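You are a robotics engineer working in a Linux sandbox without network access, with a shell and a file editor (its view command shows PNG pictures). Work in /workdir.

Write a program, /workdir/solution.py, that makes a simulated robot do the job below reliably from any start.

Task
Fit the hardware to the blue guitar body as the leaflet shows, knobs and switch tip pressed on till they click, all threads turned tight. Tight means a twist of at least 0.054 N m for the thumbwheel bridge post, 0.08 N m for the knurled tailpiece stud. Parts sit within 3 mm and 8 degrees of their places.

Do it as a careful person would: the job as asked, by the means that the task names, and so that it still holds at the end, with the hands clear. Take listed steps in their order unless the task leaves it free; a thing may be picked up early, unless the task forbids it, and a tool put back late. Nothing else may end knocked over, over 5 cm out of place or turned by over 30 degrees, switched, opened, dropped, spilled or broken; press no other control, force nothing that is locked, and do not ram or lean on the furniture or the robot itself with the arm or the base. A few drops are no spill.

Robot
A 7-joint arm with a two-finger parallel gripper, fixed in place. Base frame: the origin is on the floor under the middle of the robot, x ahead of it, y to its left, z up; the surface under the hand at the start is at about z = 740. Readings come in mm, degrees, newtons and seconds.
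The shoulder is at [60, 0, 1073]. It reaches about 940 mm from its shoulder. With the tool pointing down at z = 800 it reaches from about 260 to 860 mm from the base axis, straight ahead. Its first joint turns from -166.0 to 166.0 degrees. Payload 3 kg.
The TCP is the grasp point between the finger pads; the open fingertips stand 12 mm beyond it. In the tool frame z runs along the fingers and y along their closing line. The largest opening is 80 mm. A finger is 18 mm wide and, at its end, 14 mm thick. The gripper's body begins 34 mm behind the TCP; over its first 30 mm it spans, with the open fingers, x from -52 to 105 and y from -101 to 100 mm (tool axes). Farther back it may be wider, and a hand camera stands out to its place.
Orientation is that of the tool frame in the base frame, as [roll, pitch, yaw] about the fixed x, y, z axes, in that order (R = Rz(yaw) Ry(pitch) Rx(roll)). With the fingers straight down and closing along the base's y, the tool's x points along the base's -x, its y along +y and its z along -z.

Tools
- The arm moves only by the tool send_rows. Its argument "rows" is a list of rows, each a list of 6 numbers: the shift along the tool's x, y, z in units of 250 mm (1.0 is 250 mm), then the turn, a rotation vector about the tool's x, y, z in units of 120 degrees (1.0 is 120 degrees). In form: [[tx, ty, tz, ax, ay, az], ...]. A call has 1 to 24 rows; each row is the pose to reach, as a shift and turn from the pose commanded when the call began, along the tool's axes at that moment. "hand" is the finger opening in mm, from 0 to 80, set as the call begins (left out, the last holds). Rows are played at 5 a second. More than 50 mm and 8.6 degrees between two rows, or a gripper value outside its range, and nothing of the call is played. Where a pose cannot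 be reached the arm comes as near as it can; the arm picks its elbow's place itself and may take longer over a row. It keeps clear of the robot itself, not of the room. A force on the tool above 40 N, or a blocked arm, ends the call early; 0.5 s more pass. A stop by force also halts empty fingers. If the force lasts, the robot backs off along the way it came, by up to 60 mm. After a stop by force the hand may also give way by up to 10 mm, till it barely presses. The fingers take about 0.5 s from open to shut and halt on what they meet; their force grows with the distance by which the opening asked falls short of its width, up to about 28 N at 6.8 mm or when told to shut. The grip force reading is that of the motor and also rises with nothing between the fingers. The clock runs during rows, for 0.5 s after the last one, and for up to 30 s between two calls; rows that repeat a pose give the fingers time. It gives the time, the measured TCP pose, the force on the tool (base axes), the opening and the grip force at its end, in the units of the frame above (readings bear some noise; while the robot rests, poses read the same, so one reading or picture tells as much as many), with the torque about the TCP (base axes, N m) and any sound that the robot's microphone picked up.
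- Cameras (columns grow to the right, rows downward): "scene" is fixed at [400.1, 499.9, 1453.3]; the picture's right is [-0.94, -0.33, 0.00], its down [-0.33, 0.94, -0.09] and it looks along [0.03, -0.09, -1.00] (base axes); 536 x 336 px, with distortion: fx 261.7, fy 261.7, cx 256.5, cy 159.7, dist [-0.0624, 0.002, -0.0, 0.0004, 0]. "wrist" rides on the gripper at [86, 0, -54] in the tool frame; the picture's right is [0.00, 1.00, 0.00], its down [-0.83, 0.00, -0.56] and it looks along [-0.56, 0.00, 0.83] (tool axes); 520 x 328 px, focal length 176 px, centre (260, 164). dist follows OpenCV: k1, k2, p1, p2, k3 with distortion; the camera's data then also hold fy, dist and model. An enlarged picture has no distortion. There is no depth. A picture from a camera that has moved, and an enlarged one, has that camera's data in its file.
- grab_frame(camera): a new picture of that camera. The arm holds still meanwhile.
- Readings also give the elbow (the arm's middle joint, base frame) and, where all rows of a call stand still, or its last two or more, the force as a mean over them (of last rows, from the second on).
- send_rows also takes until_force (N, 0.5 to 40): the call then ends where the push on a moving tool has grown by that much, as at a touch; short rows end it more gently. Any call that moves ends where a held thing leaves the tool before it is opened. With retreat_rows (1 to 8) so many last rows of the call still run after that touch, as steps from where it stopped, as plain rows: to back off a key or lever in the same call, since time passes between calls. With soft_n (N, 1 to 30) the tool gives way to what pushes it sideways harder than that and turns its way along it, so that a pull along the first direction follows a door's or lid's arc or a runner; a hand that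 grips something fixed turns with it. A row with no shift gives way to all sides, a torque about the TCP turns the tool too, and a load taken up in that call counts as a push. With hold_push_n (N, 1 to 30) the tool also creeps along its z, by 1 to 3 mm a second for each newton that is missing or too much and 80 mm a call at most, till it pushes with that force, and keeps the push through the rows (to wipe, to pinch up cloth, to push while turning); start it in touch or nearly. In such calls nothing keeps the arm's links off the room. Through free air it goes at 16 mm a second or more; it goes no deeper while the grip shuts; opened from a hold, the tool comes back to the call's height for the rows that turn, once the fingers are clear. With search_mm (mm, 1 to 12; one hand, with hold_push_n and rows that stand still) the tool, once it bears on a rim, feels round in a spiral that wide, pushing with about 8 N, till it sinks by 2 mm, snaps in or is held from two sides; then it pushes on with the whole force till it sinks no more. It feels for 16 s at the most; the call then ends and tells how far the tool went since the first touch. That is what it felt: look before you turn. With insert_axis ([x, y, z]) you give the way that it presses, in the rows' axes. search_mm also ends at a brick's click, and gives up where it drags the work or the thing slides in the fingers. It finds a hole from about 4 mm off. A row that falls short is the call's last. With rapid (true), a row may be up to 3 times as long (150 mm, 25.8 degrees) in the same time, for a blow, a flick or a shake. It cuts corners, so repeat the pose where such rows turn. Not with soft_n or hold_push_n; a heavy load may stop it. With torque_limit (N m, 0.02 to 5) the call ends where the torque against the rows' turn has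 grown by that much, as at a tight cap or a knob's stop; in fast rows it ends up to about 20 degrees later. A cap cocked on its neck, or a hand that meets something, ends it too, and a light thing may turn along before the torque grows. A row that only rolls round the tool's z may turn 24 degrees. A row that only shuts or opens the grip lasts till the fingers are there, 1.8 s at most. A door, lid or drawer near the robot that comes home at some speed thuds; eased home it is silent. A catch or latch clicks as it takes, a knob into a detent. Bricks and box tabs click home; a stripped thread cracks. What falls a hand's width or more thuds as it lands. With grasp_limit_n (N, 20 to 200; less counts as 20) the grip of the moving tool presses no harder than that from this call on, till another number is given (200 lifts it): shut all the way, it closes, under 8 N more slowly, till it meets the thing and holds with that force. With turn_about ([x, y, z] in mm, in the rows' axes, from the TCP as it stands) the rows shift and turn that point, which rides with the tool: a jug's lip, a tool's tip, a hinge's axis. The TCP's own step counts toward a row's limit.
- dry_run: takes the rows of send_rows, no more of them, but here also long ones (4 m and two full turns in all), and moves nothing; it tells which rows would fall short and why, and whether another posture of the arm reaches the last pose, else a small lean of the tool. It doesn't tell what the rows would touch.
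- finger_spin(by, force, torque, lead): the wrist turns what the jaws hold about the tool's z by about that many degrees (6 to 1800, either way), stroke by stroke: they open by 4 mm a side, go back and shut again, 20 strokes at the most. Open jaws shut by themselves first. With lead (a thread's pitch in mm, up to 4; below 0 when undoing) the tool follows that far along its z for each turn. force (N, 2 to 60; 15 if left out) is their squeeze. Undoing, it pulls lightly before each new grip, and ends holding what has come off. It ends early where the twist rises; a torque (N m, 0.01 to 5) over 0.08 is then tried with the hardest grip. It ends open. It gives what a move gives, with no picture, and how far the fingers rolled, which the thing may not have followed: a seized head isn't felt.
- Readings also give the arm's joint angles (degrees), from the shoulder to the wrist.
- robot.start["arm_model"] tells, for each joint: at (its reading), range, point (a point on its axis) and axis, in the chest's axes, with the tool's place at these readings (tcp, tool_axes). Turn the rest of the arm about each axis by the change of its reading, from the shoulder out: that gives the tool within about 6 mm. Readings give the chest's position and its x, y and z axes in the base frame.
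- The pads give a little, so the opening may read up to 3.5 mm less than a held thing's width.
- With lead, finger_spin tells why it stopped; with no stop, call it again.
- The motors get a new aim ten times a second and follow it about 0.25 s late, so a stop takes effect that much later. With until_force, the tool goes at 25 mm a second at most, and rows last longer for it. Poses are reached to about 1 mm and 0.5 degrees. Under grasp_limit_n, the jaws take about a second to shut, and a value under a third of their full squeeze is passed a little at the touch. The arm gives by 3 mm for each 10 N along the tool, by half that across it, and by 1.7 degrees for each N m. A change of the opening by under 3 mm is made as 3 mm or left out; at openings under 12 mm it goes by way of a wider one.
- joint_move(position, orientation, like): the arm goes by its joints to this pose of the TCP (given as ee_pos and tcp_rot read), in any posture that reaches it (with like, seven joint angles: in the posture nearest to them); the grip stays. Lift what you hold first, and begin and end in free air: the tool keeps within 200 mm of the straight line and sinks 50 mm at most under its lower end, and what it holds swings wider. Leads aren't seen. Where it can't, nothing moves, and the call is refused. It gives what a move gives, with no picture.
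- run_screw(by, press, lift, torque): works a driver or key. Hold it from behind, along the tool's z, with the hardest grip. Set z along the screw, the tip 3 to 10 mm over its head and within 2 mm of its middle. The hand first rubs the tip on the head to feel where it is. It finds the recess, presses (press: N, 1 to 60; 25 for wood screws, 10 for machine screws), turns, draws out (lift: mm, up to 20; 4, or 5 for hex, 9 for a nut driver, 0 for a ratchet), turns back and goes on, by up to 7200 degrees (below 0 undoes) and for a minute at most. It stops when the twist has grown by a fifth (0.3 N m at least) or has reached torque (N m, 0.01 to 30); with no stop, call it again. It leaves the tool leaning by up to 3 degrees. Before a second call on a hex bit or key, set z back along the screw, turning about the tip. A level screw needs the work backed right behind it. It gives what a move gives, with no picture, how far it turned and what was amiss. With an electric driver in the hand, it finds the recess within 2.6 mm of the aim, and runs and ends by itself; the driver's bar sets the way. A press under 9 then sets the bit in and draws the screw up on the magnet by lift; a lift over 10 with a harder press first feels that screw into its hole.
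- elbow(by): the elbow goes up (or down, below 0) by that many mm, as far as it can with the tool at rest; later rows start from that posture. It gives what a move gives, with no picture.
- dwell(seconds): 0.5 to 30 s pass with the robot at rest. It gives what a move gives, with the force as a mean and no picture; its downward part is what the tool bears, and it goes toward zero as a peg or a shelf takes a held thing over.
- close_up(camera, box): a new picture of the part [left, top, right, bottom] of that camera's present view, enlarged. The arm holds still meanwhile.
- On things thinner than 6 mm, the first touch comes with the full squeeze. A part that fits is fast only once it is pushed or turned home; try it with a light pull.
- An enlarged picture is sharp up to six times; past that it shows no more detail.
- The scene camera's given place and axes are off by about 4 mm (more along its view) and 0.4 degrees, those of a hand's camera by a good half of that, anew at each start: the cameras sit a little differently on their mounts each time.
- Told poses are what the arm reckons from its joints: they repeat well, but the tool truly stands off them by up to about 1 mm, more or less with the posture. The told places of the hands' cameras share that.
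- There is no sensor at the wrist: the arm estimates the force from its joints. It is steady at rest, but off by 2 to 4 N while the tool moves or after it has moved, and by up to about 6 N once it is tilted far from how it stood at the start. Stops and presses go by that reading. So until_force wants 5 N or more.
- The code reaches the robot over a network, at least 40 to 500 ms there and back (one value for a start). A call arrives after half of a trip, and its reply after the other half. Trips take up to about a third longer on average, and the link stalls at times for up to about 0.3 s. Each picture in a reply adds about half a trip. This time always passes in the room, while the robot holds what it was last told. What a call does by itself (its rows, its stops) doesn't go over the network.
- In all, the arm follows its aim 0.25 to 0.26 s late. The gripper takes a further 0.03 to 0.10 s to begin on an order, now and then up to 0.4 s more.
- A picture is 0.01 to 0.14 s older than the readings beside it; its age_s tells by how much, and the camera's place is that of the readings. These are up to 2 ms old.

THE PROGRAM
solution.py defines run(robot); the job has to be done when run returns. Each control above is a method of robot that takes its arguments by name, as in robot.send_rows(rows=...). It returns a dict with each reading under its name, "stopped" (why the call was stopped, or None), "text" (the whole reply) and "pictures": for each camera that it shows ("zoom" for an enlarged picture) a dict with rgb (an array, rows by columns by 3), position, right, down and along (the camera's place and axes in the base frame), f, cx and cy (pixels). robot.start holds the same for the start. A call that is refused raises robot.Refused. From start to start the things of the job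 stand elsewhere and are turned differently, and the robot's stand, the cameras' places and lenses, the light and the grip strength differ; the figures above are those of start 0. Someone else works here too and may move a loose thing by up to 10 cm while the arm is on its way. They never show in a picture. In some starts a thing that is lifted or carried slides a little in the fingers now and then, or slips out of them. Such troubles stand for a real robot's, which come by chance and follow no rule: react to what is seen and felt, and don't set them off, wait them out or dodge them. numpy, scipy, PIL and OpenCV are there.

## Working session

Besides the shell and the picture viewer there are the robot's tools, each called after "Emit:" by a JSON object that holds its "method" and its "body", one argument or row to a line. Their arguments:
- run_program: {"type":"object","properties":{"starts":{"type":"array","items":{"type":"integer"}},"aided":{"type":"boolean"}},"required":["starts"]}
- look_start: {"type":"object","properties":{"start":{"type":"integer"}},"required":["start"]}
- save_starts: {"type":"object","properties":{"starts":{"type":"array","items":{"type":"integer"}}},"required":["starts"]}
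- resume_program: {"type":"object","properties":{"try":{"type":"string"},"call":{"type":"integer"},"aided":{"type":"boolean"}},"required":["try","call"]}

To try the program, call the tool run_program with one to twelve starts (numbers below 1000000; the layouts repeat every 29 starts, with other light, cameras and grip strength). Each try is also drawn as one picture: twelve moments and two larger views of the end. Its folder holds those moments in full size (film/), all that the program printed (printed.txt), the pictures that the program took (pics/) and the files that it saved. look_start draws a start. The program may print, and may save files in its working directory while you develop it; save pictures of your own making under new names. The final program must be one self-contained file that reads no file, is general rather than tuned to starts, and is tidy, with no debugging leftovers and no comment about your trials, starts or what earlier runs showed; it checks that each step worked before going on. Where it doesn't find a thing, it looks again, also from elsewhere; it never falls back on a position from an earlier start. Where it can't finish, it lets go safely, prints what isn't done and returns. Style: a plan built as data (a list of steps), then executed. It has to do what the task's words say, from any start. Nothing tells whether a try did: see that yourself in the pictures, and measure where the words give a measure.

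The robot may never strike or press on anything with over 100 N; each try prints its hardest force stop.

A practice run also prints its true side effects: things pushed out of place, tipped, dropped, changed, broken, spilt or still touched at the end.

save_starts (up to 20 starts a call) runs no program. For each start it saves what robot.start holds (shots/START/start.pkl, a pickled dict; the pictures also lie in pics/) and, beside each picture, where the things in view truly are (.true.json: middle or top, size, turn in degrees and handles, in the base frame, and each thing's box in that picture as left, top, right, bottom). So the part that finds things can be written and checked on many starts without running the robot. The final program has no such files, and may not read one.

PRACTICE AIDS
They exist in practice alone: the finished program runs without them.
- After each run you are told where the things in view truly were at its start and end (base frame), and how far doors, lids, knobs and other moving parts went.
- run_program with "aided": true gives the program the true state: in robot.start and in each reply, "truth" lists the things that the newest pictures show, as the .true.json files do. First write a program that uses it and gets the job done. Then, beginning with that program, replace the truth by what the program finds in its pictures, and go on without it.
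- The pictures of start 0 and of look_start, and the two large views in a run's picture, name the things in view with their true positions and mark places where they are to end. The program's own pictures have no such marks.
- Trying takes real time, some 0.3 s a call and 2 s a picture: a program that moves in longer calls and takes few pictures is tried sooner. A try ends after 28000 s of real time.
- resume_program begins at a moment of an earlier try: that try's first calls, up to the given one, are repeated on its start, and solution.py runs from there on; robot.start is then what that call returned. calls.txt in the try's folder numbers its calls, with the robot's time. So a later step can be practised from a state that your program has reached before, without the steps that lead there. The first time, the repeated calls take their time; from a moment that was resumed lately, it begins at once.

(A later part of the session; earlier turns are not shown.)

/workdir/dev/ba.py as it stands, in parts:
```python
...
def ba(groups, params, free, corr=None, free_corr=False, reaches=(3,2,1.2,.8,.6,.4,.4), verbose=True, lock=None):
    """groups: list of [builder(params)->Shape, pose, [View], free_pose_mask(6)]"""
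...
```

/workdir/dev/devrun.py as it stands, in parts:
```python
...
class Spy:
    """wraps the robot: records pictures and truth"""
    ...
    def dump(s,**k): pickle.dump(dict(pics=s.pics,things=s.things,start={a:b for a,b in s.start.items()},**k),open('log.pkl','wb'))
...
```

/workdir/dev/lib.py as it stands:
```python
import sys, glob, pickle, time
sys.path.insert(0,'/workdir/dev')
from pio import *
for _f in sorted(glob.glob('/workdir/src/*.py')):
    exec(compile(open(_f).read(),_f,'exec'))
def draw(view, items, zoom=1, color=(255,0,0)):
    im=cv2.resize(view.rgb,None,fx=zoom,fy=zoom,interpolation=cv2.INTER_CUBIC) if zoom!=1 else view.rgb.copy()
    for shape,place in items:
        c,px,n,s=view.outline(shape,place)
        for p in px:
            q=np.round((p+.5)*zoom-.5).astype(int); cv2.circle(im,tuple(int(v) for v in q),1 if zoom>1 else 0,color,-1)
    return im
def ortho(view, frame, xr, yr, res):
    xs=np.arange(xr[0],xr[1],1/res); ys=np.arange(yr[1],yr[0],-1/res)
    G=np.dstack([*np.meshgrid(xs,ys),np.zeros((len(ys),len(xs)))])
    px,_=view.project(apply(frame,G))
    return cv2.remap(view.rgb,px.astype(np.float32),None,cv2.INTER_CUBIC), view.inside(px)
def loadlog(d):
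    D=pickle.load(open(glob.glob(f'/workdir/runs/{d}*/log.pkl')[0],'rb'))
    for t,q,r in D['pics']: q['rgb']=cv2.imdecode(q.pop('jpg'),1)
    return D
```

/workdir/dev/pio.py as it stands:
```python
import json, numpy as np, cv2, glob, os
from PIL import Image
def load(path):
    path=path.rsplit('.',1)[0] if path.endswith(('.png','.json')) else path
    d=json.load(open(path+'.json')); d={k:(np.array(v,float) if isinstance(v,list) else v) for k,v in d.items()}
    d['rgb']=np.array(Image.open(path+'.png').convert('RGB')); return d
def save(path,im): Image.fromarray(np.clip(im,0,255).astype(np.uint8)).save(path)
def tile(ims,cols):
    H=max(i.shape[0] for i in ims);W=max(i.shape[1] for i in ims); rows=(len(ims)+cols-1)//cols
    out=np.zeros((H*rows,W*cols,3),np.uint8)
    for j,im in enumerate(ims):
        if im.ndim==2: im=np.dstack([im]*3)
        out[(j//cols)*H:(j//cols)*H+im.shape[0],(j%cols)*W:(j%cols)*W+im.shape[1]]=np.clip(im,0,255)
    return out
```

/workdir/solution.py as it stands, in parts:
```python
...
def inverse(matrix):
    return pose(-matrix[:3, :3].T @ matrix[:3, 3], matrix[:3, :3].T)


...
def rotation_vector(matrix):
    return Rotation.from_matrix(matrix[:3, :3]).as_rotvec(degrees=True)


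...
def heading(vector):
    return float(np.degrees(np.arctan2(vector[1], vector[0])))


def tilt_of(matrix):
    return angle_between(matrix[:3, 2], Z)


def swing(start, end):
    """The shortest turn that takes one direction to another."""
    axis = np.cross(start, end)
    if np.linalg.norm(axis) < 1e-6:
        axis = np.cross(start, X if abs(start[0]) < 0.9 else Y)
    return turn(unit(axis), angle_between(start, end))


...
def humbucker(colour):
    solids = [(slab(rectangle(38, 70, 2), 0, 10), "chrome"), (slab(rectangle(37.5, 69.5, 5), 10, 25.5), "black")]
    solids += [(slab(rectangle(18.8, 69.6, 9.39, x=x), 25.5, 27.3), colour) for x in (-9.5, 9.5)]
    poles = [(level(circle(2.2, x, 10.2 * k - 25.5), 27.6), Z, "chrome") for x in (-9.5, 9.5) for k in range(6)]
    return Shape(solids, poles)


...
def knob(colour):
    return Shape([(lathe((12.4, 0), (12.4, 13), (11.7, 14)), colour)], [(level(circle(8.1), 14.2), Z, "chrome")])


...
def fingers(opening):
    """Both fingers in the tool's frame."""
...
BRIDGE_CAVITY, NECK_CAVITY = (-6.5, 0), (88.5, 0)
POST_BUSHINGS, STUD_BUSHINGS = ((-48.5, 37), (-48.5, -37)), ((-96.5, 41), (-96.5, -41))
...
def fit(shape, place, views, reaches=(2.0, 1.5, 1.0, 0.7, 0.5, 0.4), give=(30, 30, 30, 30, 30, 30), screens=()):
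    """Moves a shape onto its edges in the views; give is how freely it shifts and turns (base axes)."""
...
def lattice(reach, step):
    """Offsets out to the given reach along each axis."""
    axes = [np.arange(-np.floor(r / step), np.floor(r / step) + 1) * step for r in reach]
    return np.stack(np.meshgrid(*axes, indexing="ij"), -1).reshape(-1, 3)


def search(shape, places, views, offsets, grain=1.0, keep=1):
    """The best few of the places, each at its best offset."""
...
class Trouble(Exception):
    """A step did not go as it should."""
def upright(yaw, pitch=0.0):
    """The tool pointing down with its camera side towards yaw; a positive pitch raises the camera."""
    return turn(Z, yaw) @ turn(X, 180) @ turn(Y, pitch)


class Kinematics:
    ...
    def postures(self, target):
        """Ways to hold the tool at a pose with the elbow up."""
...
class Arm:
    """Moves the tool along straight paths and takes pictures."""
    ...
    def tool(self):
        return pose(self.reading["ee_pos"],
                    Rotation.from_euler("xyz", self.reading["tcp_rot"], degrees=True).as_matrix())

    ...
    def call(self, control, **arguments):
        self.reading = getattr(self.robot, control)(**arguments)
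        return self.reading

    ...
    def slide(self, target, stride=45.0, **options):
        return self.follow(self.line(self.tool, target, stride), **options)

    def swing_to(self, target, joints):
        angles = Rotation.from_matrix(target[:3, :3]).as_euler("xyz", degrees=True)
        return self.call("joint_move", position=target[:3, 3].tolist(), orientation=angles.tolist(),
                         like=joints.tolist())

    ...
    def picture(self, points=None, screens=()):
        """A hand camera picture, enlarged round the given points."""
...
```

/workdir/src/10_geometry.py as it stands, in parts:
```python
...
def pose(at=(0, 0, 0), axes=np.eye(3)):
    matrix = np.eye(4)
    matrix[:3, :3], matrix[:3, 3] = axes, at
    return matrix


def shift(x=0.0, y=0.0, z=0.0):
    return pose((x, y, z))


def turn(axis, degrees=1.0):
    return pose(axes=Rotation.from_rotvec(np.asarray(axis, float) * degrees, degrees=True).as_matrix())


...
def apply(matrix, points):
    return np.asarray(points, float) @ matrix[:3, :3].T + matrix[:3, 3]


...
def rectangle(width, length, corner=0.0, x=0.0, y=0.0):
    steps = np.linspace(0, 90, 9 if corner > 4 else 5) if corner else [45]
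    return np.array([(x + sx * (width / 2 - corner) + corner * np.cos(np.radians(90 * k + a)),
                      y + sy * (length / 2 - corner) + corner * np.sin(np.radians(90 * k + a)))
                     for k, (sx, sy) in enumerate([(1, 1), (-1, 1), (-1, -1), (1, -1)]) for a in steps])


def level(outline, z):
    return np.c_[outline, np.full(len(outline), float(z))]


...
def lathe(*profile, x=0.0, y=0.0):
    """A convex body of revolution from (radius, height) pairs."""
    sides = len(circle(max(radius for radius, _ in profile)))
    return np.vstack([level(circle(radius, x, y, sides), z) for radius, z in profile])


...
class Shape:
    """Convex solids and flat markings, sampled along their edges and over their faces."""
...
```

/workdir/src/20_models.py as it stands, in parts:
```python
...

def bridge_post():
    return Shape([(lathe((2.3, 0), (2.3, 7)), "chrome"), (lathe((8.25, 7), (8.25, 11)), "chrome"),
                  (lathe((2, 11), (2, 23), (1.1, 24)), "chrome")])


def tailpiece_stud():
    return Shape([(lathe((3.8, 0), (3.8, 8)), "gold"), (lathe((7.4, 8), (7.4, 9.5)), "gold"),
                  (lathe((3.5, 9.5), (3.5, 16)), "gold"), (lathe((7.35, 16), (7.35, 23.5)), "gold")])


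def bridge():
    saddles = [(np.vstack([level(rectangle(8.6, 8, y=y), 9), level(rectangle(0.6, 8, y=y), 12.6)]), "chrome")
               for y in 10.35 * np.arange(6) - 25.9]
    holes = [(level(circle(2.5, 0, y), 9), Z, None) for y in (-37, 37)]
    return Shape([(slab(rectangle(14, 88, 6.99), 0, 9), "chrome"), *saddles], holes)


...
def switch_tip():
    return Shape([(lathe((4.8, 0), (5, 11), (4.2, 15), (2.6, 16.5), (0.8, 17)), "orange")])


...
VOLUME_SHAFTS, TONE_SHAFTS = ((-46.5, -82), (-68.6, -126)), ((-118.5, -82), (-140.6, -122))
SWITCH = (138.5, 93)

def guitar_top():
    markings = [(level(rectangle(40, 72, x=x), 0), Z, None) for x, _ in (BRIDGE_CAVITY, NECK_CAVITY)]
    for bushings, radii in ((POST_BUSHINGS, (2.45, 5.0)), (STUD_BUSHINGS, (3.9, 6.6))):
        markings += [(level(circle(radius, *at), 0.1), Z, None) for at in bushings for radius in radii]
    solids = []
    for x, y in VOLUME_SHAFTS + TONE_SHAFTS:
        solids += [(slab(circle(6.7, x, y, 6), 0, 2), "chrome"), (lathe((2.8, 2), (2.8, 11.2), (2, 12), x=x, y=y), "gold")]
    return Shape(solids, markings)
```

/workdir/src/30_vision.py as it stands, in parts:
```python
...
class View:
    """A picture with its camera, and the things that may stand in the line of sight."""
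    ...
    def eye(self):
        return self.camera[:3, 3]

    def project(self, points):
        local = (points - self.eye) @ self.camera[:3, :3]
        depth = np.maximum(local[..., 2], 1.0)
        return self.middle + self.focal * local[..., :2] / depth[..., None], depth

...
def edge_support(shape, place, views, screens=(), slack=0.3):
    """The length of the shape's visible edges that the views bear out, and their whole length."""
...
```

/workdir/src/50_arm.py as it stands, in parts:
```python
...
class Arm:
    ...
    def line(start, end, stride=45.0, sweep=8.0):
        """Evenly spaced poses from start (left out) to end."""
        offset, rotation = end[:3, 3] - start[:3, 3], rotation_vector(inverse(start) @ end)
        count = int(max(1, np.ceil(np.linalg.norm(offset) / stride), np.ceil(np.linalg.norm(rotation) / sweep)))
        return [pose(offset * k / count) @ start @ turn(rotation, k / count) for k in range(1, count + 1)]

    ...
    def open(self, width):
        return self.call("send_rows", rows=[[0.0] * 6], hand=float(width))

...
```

View /tmp/o.png

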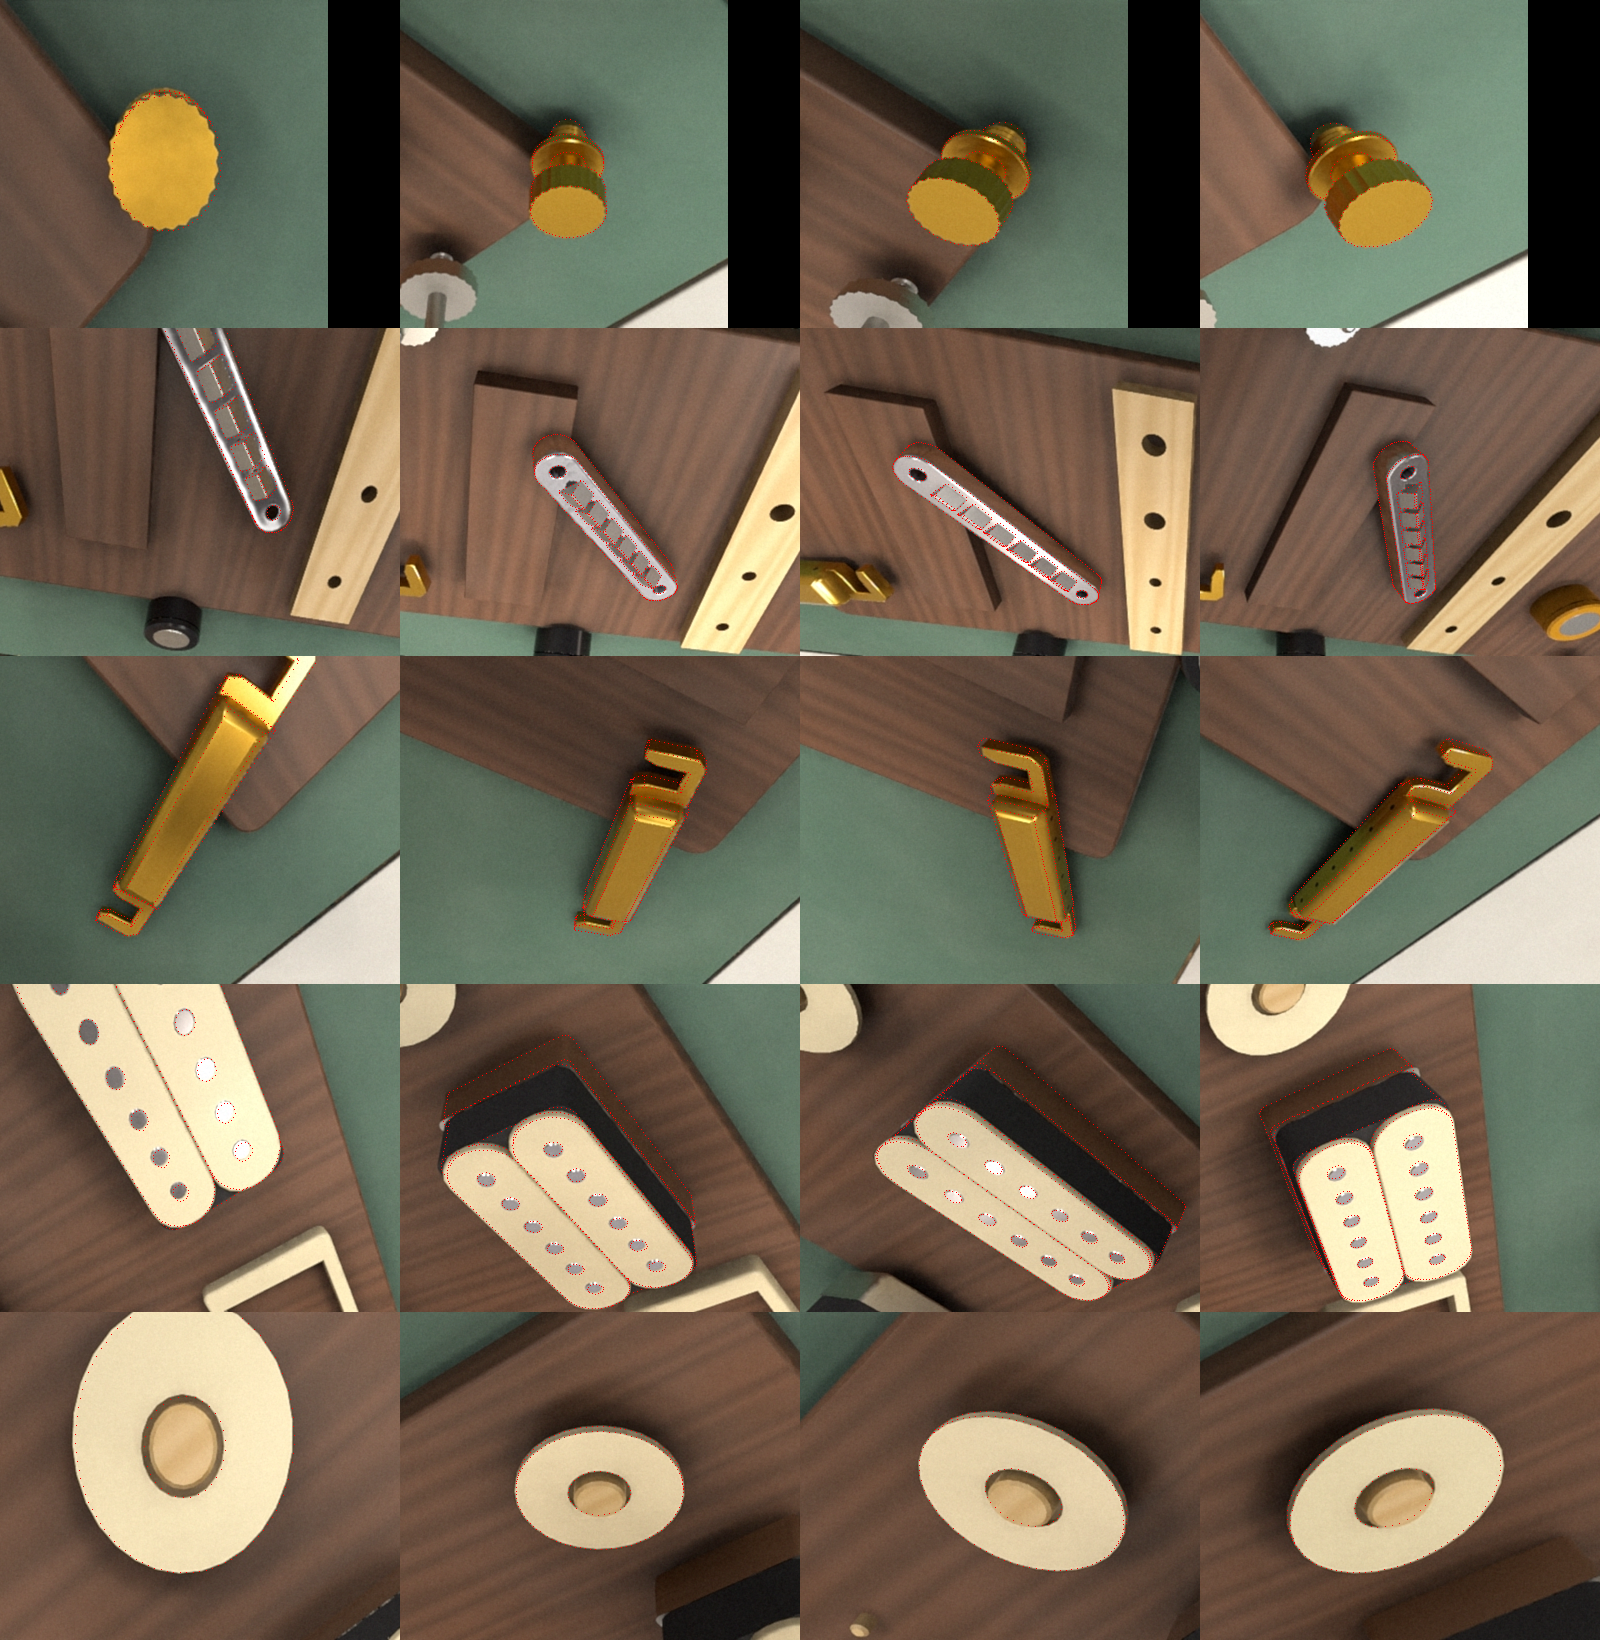

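```bash
cd /workdir && python3 - <<'E'
import re
s=open('src/20_models.py').read()
a=s.index('def bridge_post'); b=s.index('def bridge():')
s=s[:a]+'''def bridge_post():
    return Shape([(lathe((1.6, 0), (2.4, 2), (2.4, 8)), "chrome"), (lathe((8.35, 8), (8.35, 12)), "chrome"),
                  (lathe((2, 12), (2, 23), (1.05, 24.1)), "chrome")])


def tailpiece_stud():
    return Shape([(lathe((3.05, 0), (3.95, 2.5), (3.95, 9)), "gold"), (lathe((7.3, 9), (7.3, 10.3)), "gold"),
                  (lathe((3.6, 10.3), (3.6, 17.4)), "gold"), (lathe((7.4, 17.4), (7.4, 23.4)), "gold")])


'''+s[b:]
s=s.replace('lathe((4.8, 0), (5, 11), (4.2, 15), (2.6, 16.5), (0.8, 17))','lathe((4.9, 0), (5.05, 13), (4.05, 16.1), (0.5, 17))')
s=s.replace('SWITCH = (138.5, 93)','SWITCH = (138.5, 92)')
s=s.replace('''    return Shape(solids, markings)
''','''    x, y = SWITCH
    solids += [(lathe((5.9, 0), (5.9, 3.5), (4.85, 5), x=x, y=y), "chrome"),
               (lathe((1.95, 5), (1.95, 17), (1.2, 18), x=x, y=y), "chrome")]
    return Shape(solids, markings)
''')
open('src/20_models.py','w').write(s)
E
cat > /tmp/a.py <<'E'
exec(open('/workdir/dev/lib.py').read()); exec(open('/workdir/dev/ba.py').read())
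D=loadlog('007_start13')
V=[View(q) for t,q,r in D['pics'] if t=='body']
for v in V: v.cid=0
b=[t for t in D['things'] if t['name']=='BODY'][0]
B=pose([*b['centre'][:2],784])@turn(Z,b['yaw'])@shift(0,3)
top=guitar_top()
g=[lambda p:top,B,V[1:],[1,1,0,0,0,1]]
_,corr=ba([g],{},[],[np.eye(4)],free_corr=True,reaches=(6,4,3,2,1.2,.8,.6,.4,.4)); B=g[1]
V[0].camera=V[0].told@corr[0]
pickle.dump((B,corr),open('/tmp/b13.pkl','wb'))
im,_=ortho(V[0],B,(-240,240),(-180,180),2.5)
for x in range(-200,201,50): cv2.line(im,(int((x+240)*2.5),0),(int((x+240)*2.5),900),(255,255,0),1); cv2.putText(im,str(x),(int((x+240)*2.5),12),0,.45,(255,0,0),1)
for y in range(-150,151,50): cv2.line(im,(0,int((180-y)*2.5)),(1200,int((180-y)*2.5)),(255,255,0),1); cv2.putText(im,str(y),(0,int((180-y)*2.5)),0,.45,(255,0,0),1)
save('/tmp/o.png',im)
for d in (14,16,17,18,19,20,21,22,24):
    S=Shape([],[(level(rectangle(40,72,x=-6.5),-d),Z,None)]); print(d,np.round(edge_support(S,B,V[2:]),1))
E
python3 /tmp/a.py
```

```text
{}
rms [0.2  0.12 0.13 0.16]
corr [-0.78 -0.57 -1.89] [-0.172 -0.059 -0.339]
 pose [338.73 355.53 784.  ] yaw -42.60 tilt 0.00
14 [ 76.7 613. ]
16 [ 96.9 613. ]
17 [179.5 613. ]
18 [244.9 613. ]
19 [158.6 613. ]
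20 [ 70.3 613. ]
21 [ 21.6 613. ]
22 [ 14.  615.7]
24 [ 20.9 615.7]
```

View /tmp/o.png

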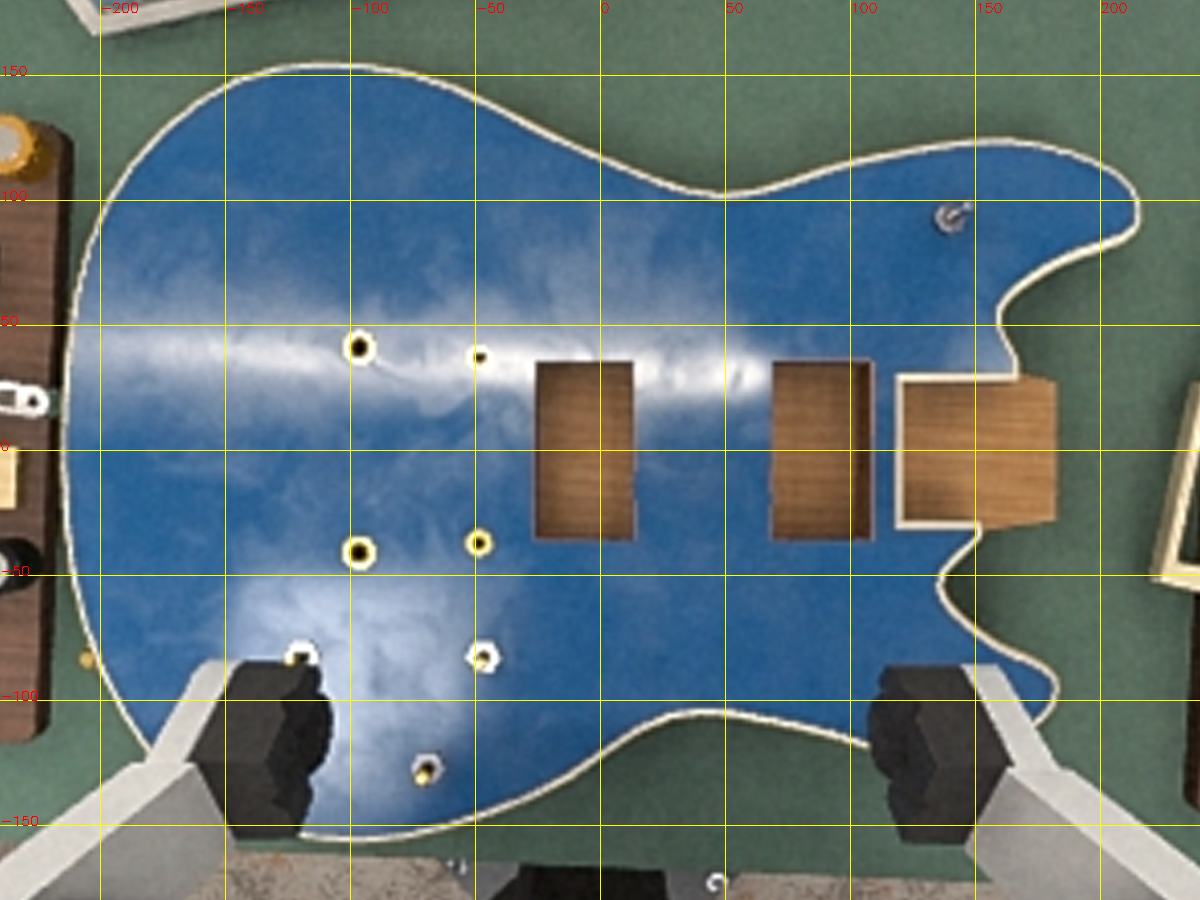

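```bash
cd /workdir && cat > /tmp/a.py <<'E'
exec(open('/workdir/dev/lib.py').read())
D=loadlog('007_start13'); B,corr=pickle.load(open('/tmp/b13.pkl','rb'))
print([t for t in D['things'] if t['name'] in('bb','pb','leaf','wash','tip')])
ims=[]
for nm,tag in(('bb','tile-1'),('pb','tile1')):
  for zz in ((749,757) if nm=='bb' else (749,)):
    V=[View(q,corr[0]) for t,q,r in D['pics'] if t==tag]
    b=[t for t in D['things'] if t['name']==nm][0]
    F=pose([*b['centre'][:2],zz])@turn(Z,b['yaw'])
    out=None
    for v in V:
        im,ok=ortho(v,F,(-130,130),(-200,200),2)
        xs=np.arange(-130,130,.5); ys=np.arange(200,-200,-.5); Gd=apply(F,np.dstack([*np.meshgrid(xs,ys),np.zeros((800,520))]))
        d=np.where(ok,np.abs(v.project(Gd)[0][...,1]-130),1e9)
        if out is None: out,best=im,d
        else: out[d<best]=im[d<best]; best=np.minimum(d,best)
    for x in range(-100,101,50): cv2.line(out,((x+130)*2,0),((x+130)*2,800),(255,255,0),1); cv2.putText(out,str(x),((x+130)*2,12),0,.45,(255,0,0),1)
    for y in range(-150,151,50): cv2.line(out,(0,(200-y)*2),(520,(200-y)*2),(255,255,0),1); cv2.putText(out,str(y),(0,(200-y)*2),0,.45,(255,0,0),1)
    ims.append(out)
save('/tmp/o.png',tile(ims,3))
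E
python3 /tmp/a.py
```

```text
[{'name': 'wash', 'centre': [479.0, 43.0, 758.0], 'size': [34.0, 34.0, 2.0], 'yaw': -46.0, 'tilt': 0, 'foot_top_z': [757.0, 759.0]}]Traceback (most recent call last):
  File "/tmp/a.py", line 8, in <module>
    b=[t for t in D['things'] if t['name']==nm][0]
      ~~~~~~~~~~~~~~~~~~~~~~~~~~~~~~~~~~~~~~~~~^^^
IndexError: list index out of range
```

View /tmp/o.png

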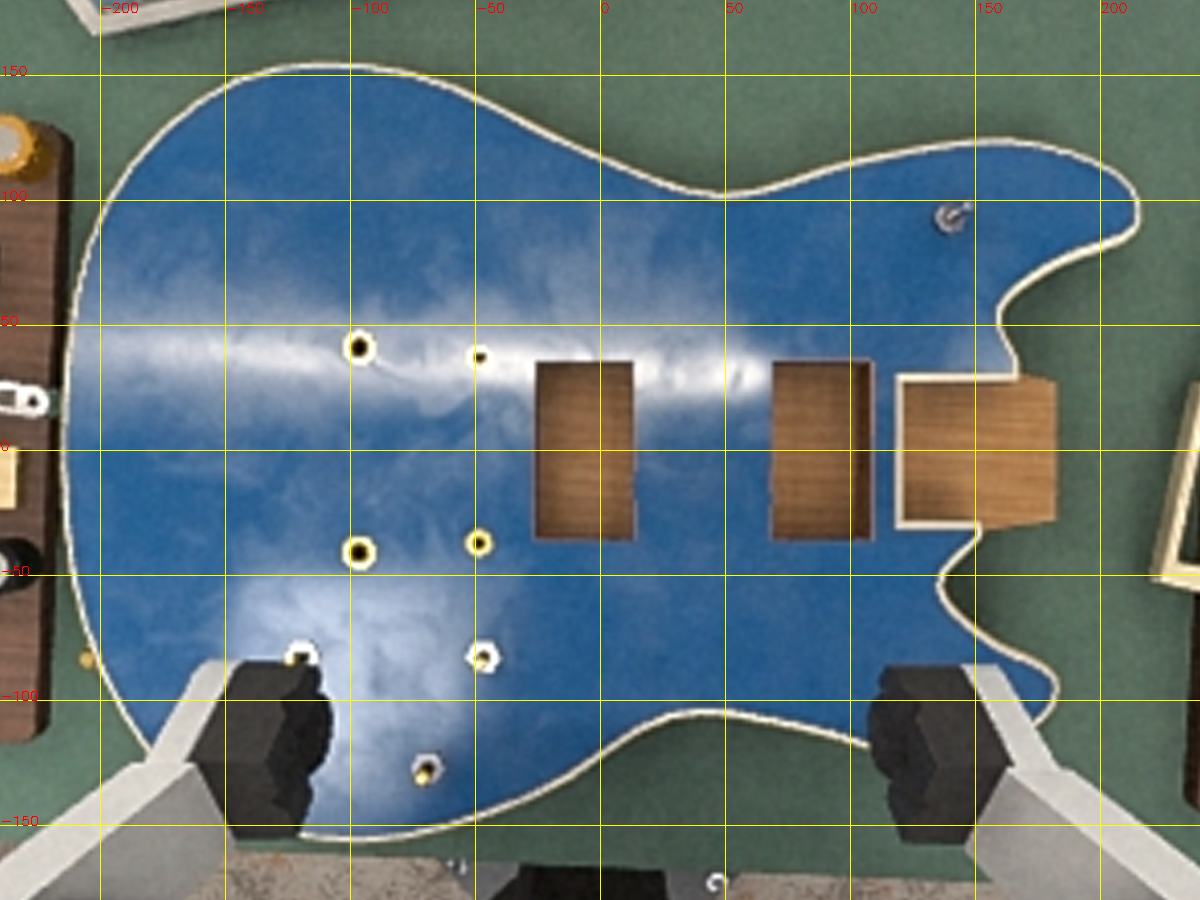

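```bash
cd /workdir && cat > /tmp/a.py <<'E'
exec(open('/workdir/dev/lib.py').read())
ims=[]
for run in ('007_start13','007_start2'):
 D=loadlog(run); corr=pickle.load(open('/tmp/b13.pkl','rb'))[1] if '13' in run else [loadlog('009')['corr']]
 w=[t for t in D['things'] if t['name']=='wash'][0]
 for nm,tag in(('bb','tile-1'),('pb','tile1')):
    V=[View(q,corr[0]) for t,q,r in D['pics'] if t==tag]
    F=pose([*w['centre'][:2],749])@turn(Z,w['yaw'])@shift(30 if nm=='pb' else -640,108)
    out=None
    for v in V:
        im,ok=ortho(v,F,(-110,110),(-200,200),2)
        xs=np.arange(-110,110,.5); ys=np.arange(200,-200,-.5); Gd=apply(F,np.dstack([*np.meshgrid(xs,ys),np.zeros((800,440))]))
        d=np.where(ok,np.abs(v.project(Gd)[0][...,1]-130),1e9)
        if out is None: out,best=im,d
        else: out[d<best]=im[d<best]; best=np.minimum(d,best)
    for x in range(-100,101,50): cv2.line(out,((x+110)*2,0),((x+110)*2,800),(255,255,0),1); cv2.putText(out,str(x),((x+110)*2,12),0,.45,(255,0,0),1)
    for y in range(-150,151,50): cv2.line(out,(0,(200-y)*2),(520,(200-y)*2),(255,255,0),1); cv2.putText(out,str(y),(0,(200-y)*2),0,.45,(255,0,0),1)
    ims.append(out)
save('/tmp/o.png',tile(ims,4))
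E
python3 /tmp/a.py
```

```text
(no output)
```

View /tmp/o.png

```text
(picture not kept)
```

```bash
cd /workdir
cat > dev/expbase.py <<'E'
def calibrate(a):
    V=[]; a.call('dwell',seconds=.5)
    for w in (0,30):
        a.open(w); v=a.picture(apply(a.tool,list(itertools.product((-10,10),(-w/2-20,w/2+20),(-20,14))))); v.camera=a.mount; V.append((v,fingers(max(a.width,0))))
    T=search(V[0][1],[np.eye(4)],[V[0][0]],lattice((7,7,7),.4),.5)[0]
    T=fit(V[0][1],T,[V[0][0]],give=(9,9,9,.01,.01,.01)); T2=fit(V[1][1],T,[V[1][0]],give=(9,9,9,.01,.01,.01),reaches=(.7,.5,.4))
    print('fingers',T[:3,3].round(2),T2[:3,3].round(2))
    a.correction=inverse(a.mount)@inverse(pose((T[:3,3]+T2[:3,3])/2))@a.mount
def box(c,h,hz=0): return np.array(c)+np.array(list(itertools.product((-h,h),(-h,h),(-hz,hz))))
SH={}
def shp(n):
    if n not in SH: SH[n]={'hbC':lambda:humbucker('cream'),'hbB':lambda:humbucker('black'),'ring':pickup_ring,'post':bridge_post,'stud':tailpiece_stud,'bridge':bridge,'tail':tailpiece,'kG':lambda:knob('gold'),'kB':lambda:knob('black'),'wash':switch_washer,'tip':switch_tip,'top':guitar_top}[n]()
    return SH[n]
class Ex:
    def __init__(s,robot):
        s.r=robot=Spy(robot); s.a=Arm(robot)
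    def go(s,T):
        q=next(s.a.kinematics.postures(T),None)
        if q is None: raise Trouble('no posture')
        s.a.swing_to(T,q)
    def best(s,Ts):
        c=[(abs(q[6]-45)+2*tilt_of(T@turn(X,180)),k) for k,T in enumerate(Ts) for q in itertools.islice(s.a.kinematics.postures(T),1)]
        return Ts[min(c)[1]]
    def see(s,pts): s.a.call('dwell',seconds=.5); return s.a.picture(pts)
    def say(s,tag,r=None):
        r=r or s.a.reading; p=apply(inverse(s.B),s.a.tool[:3,3])
        print(f"#{s.r.n} {tag} t{r['t']:.0f} p{p.round(1)} F{np.round(r['contact_force'],1)} w{r['width']} g{r['grip_force']}",r['stopped'] or '',{k:v for k,v in r.items() if k in('sound','heard')} or '')
    def body(s):
        b=[t for t in s.r.things if t['name']=='BODY'][0]
        s.B=pose([*b['centre'][:2],784])@turn(Z,b['yaw'])@shift(0,3)
    def pick(s,name,near,gz,opening,round_=False,gx=0):
        a=s.a; S=shp(name); s.r.tag='pick'+name
        t=min([t for t in s.r.things if t['name']==name] or [dict(centre=near,yaw=0,tilt=0)],key=lambda t:np.linalg.norm(np.subtract(t['centre'][:2],near[:2])))
        Ps=[pose(t['centre'])@turn(Z,t['yaw']+k)@turn(X,u)@turn(Y,v)@pose(-S.centre) for k in((0,) if round_ else (0,180)) for u,v in {(0,0),(t['tilt'],0),(-t['tilt'],0),(0,t['tilt']),(0,-t['tilt'])}]
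        c=np.array(t['centre']); yaws=[heading(c)+k for k in (180,)] if round_ else [t['yaw']+90,t['yaw']+270]
        H=s.best([pose(c+[0,0,75])@upright(y) for y in yaws]); a.open(80); s.go(H)
        V=[s.see(box(c,S.radius+6,8))]; a.slide(H@shift(-70,0,-10)); V.append(s.see(box(c,S.radius+6,8)))
        P=search(S,Ps,V,lattice((4,4,3),.7),.7)[0]; P=fit(S,P,V,give=(9,9,9,3,3,.01 if round_ else 5))
        print(name,'at',P[:3,3].round(1),'tilt %.1f'%tilt_of(P),np.round(edge_support(S,P,V)))
        if t['tilt']==0: P=swing(P[:3,2],Z); P=None or fit(S,pose(c)@turn(Z,t['yaw'] if name!='tail' else s.tailyaw(Ps,S,V))@pose(-S.centre),V,give=(9,9,9,.01,.01,.01 if round_ else 5))
        if round_: P=pose(P[:3,3])@swing(Z,P[:3,2])@turn(Z,heading(c)+90)
        G=s.best([P@shift(gx,0,gz)@upright(y) for y in (90,270)])
        s.go(G@shift(z=-60)); a.open(opening); a.slide(G@shift(z=-15)); a.slide(G,3,until_force=6); s.say('at grasp'); a.open(0); s.say('shut')
        held=inverse(a.tool)@P; a.slide(shift(z=905-a.tool[2,3])@a.tool)
        s.r.tag='held'+name; v=s.see(apply(a.tool@held,box(S.centre,S.radius*.75+5,8))); v.screens=[(fingers(a.width),a.tool)]
        P=fit(S,a.tool@held,[v],reaches=(1.5,1,.7,.5,.4),give=(2,2,.5,1,1,.01 if round_ else 1)); new=inverse(a.tool)@P
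        print(' held',held[:3,3].round(1),'->',new[:3,3].round(1),rotation_vector(new@inverse(held)).round(1),np.round(edge_support(S,P,[v])))
        s.held=new; s.S=S
    def tailyaw(s,Ps,S,V): return heading(search(S,Ps,V,lattice((4,4,3),.7),.7)[0][:3,0])
    def hover(s,at,yaws,h=30,see=55):
        a=s.a; s.r.tag='hover'
        T=s.best([s.B@shift(*at)@turn(Z,y)@inverse(s.held) for y in yaws]); L=inverse(s.B)@T
        s.go(pose([*T[:2,3],905],T[:3,:3])); a.slide(shift(z=h)@T)
        v=s.see(apply(s.B,box([at[0],at[1],0],see))); v.screens=[(fingers(a.width),a.tool),(s.S,a.tool@s.held)]+[(S,s.B@P) for S,P in s.done]
        B=fit(shp('top'),s.B,[v],reaches=(2,1.5,1,.7,.5,.4),give=(3,3,.5,.01,.01,.3)); print(' body',(apply(inverse(s.B),apply(B,at))-at).round(2),rotation_vector(B@inverse(s.B)).round(2),np.round(edge_support(shp('top'),B,[v]))); s.B=B
        return B@L
    def leave(s,w,at,look=True):
        a=s.a; a.open(w); s.say('open'); a.slide(shift(z=30)@a.tool); s.done.append((s.S,inverse(s.B)@shift(z=-30)@a.tool@s.held))
        if look: s.r.tag='after'; a.open(60); s.see(apply(s.B,box([at[0],at[1],0],s.S.radius+8)))
        a.slide(shift(z=905-a.tool[2,3])@a.tool)
E
cat > dev/exp2.py <<'E'
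def run(robot):
    e=Ex(robot); a=e.a; e.body(); e.done=[]
    try:
        e.go(e.B@shift(-40,0,120)@upright(270)); calibrate(a); a.open(80)
        V=[e.see(apply(e.B,box([-20,0,0],90)))]; a.slide(a.tool@shift(-80,0,0)); V.append(e.see(apply(e.B,box([-20,0,0],90))))
        e.B=fit(shp('top'),e.B,V,reaches=(4,3,2,1,.5,.4),give=(9,9,9,.01,.01,3)); print('B',e.B[:3,3].round(2))
        for nm,near,xy in (('hbB',[708,111],BRIDGE_CAVITY),('hbC',[638,144],NECK_CAVITY)):
            e.pick(nm,near,18+1.5+12,54); at=np.array([*xy,-18.]); T=e.hover(at,(0,180),h=45)
            a.slide(shift(z=21)@T); a.slide(shift(z=-2)@T,2,until_force=6); e.say('down'); e.leave(48,at)
        for near,xy in (([719,226],BRIDGE_CAVITY),([814,160],NECK_CAVITY)):
            e.pick('ring',near,13.3,62); at=np.array([*xy,0.]); T=e.hover(at,(0,180),h=35)
            a.slide(shift(z=13)@T); a.slide(shift(z=-2)@T,2,until_force=6); e.say('down'); e.leave(57,at)
        for nm,near,xy,gz in (('stud',[232,646],STUD_BUSHINGS[0],24),('post',[172,455],POST_BUSHINGS[0],16.5)):
            e.pick(nm,near,gz,30,True); at=np.array([*xy,0.]); T=e.hover(at,range(0,360,30),h=20,see=25)
            a.slide(shift(z=3)@T); a.slide(shift(z=-10)@T,1,until_force=6); e.say('down')
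            r=a.call('send_rows',rows=[[0.]*6]*6,hold_push_n=6); e.say('push')
            for k in range(4):
                r=a.call('finger_spin',by=360,force=20,torque=.1 if nm=='stud' else .07,lead=1.0); e.say('spin'); print(r['text'].split('ee_pos')[0][-330:], r['torque'])
                e.r.tag='spin'; e.see(apply(e.B,box([*xy,8],22,8)))
            e.leave(30,at)
    finally: e.r.dump(corr=a.correction,B=e.B)
E
cat src/*.py dev/devrun.py dev/expbase.py dev/exp2.py > solution.py
```

```text
(no output)
```

Emit:
{"method": "run_program", "body": {
  "starts": [0],
  "aided": true
}}

```text
start 0: the program ran to its end; ended at 469 s after 200 calls; force stops 2, the hardest at 40 N; side effects: none; picture: runs/010_start0/film.png
truly, at the start (base frame, mm): blue guitar body middle [457.0, 379.0, 771.0], turned -44.0 degrees; cream humbucker middle [638.0, 144.0, 763.0], turned -45.0 degrees; pickup ring middle [719.0, 226.0, 752.0], turned -45.0 degrees; black humbucker middle [708.0, 111.0, 763.0], turned 25.0 degrees; pickup ring middle [814.0, 160.0, 752.0], turned -171.0 degrees; guitar bridge middle [353.0, 666.0, 746.0], turned 177.0 degrees; gold tailpiece middle [232.0, 738.0, 755.0], turned -142.0 degrees; switch washer middle [590.0, 88.0, 758.0], turned -45.0 degrees; thumbwheel bridge post middle [172.0, 455.0, 752.0], turned 22.0 degrees; knurled tailpiece stud middle [232.0, 646.0, 761.0], turned -58.0 degrees; thumbwheel bridge post middle [238.0, 575.0, 758.0], turned 71.0 degrees; knurled tailpiece stud middle [118.0, 513.0, 761.0], turned -52.0 degrees; gold volume knob middle [65.0, 560.0, 756.0], turned -175.0 degrees; black tone knob middle [190.0, 509.0, 756.0], turned 28.0 degrees; gold volume knob middle [93.0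, 611.0, 756.0], turned -37.0 degrees; black tone knob middle [155.0, 570.0, 756.0], turned -120.0 degrees
truly, at the end (base frame, mm): blue guitar body middle [457.0, 379.0, 771.0], turned -44.0 degrees; cream humbucker middle [523.0, 318.0, 780.0], turned -44.0 degrees; pickup ring middle [456.0, 385.0, 787.0], turned -45.0 degrees; black humbucker middle [455.0, 385.0, 780.0], turned 135.0 degrees; pickup ring middle [613.0, 253.0, 765.0], turned 84.0 degrees; guitar bridge middle [353.0, 666.0, 746.0], turned 177.0 degrees; gold tailpiece middle [232.0, 738.0, 755.0], turned -142.0 degrees; switch washer middle [591.0, 88.0, 758.0], turned -45.0 degrees; thumbwheel bridge post middle [450.0, 440.0, 790.0], turned -6.0 degrees; knurled tailpiece stud middle [418.0, 477.0, 790.0], turned -106.0 degrees; thumbwheel bridge post middle [238.0, 575.0, 758.0], turned 71.0 degrees; knurled tailpiece stud middle [118.0, 513.0, 761.0], turned -52.0 degrees; gold volume knob middle [65.0, 560.0, 756.0], turned -175.0 degrees; black tone knob middle [190.0, 509.0, 756.0], turned 28.0 degrees; gold volume knob middle [93.0, 611.0, 756.0], turned -37.0 degrees; black tone knob middle [155.0, 570.0, 756.0], turned -120.0 degrees
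  
stud at [230.6 646.7 749.8] tilt 0.4 [179. 247.]
#131 at grasp t168 p[-349.8   31.3   -9.9] F[0.5 1.9 1. ] w30.3 g0.1  
#132 shut t169 p[-349.7   31.4   -9.8] F[0.3 1.7 1.4] w13.9 g28.2  
 held [ 0.4 -0.5 24.4] -> [ 0.3 -0.6 24.5] [ 1.2  0.5 -0. ] [102. 150.]
 body [-0.25 -0.33 -0.08] [-0.  0. -0.] [ 82. 106.]
#141 down t180 p[-96.5  40.8  24.3] F[ 0.  -2.   1.2] w13.9 g28.0 stopped in row 5: the force on the tool changed by as much as was asked; the commanded pose now lies on the row's line, as far along as the tool got 
#142 push t182 p[-96.5  40.9  24.3] F[-0.8 -3.4  5.1] w13.9 g28.2  
#143 spin t208 p[-97.   40.6  23. ] F[1.8 1.  0. ] w24.1 g0.0  
t: 208.5
 [-0.07, 0.0, -0.09]
#146 spin t238 p[-96.7  41.1  22.6] F[ 1.3 -1.2  0.9] w24.1 g0.1  
t: 237.5
 [0.16, 0.09, -0.03]
#149 spin t266 p[-96.7  40.9  21.1] F[ 0.4  0.7 -0.2] w24.1 g0.0  
t: 266.1
 [-0.04, -0.18, -0.02]
#152 spin t295 p[-96.8  40.6  20.6] F[0.  1.4 0.8] w24.1 g0.0  
t: 294.7
 [-0.08, -0.03, -0.13]
#155 open t298 p[-96.8  40.6  20.6] F[0.1 1.4 0.8] w30.1 g0.0  
post at [171.  455.2 741.1] tilt 0.4 [177. 224.]
#171 at grasp t316 p[-257.9 -146.3  -23.1] F[0.6 2.1 1.1] w30.0 g0.0 stopped in row 6: the force on the tool changed by as much as was asked; the commanded pose now lies on the row's line, as far along as the tool got 
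#172 shut t318 p[-258.3 -147.3  -23. ] F[-0.8  1.4  0.3] w15.4 g27.6  
 held [-0.2 -0.1 20. ] -> [ 0.7 -0.1 20.2] [-0.2  0.1  0. ] [ 85. 111.]
 body [-0.01  0.16 -0.03] [-0.  0. -0.] [40. 47.]
#181 down t329 p[-48.6  37.2  20.5] F[ 0.5 -1.5 -0.8] w15.4 g27.6 stopped in row 6: the force on the tool changed by as much as was asked; the commanded pose now lies on the row's line, as far along as the tool got 
#182 push t331 p[-48.6  37.3  19.3] F[-2.  -2.3  5.3] w15.4 g27.6  
#183 spin t388 p[-48.6  36.6  20.1] F[-1.1  1.5  1.6] w3.1 g27.7 the force on the tool passed its limit at 40 N (the readings are from after the stop); the commanded pose is now the measured one 
t: 388.0
 [-0.19, 0.0, 0.02]
#186 spin t415 p[-48.2  36.5  19.7] F[-0.1 -0.3  0.4] w10.3 g0.1  
t: 415.4
 [0.17, -0.06, -0.02]
#189 spin t443 p[-48.4  36.4  19.5] F[ 0.4 -0.8  0.5] w10.0 g0.0  
t: 443.3
 [0.19, -0.09, 0.0]
#192 spin t460 p[-48.6  36.6  19.6] F[2.6 0.  0.8] w10.2 g0.0 the force on the tool passed its limit at 40 N (the readings are from after the stop); the commanded pose is now the measured one 
t: 460.3
 [0.01, 0.21, -0.09]
#195 open t463 p[-48.7  36.6  19.6] F[2.3 0.  0.3] w30.1 g0.1
```

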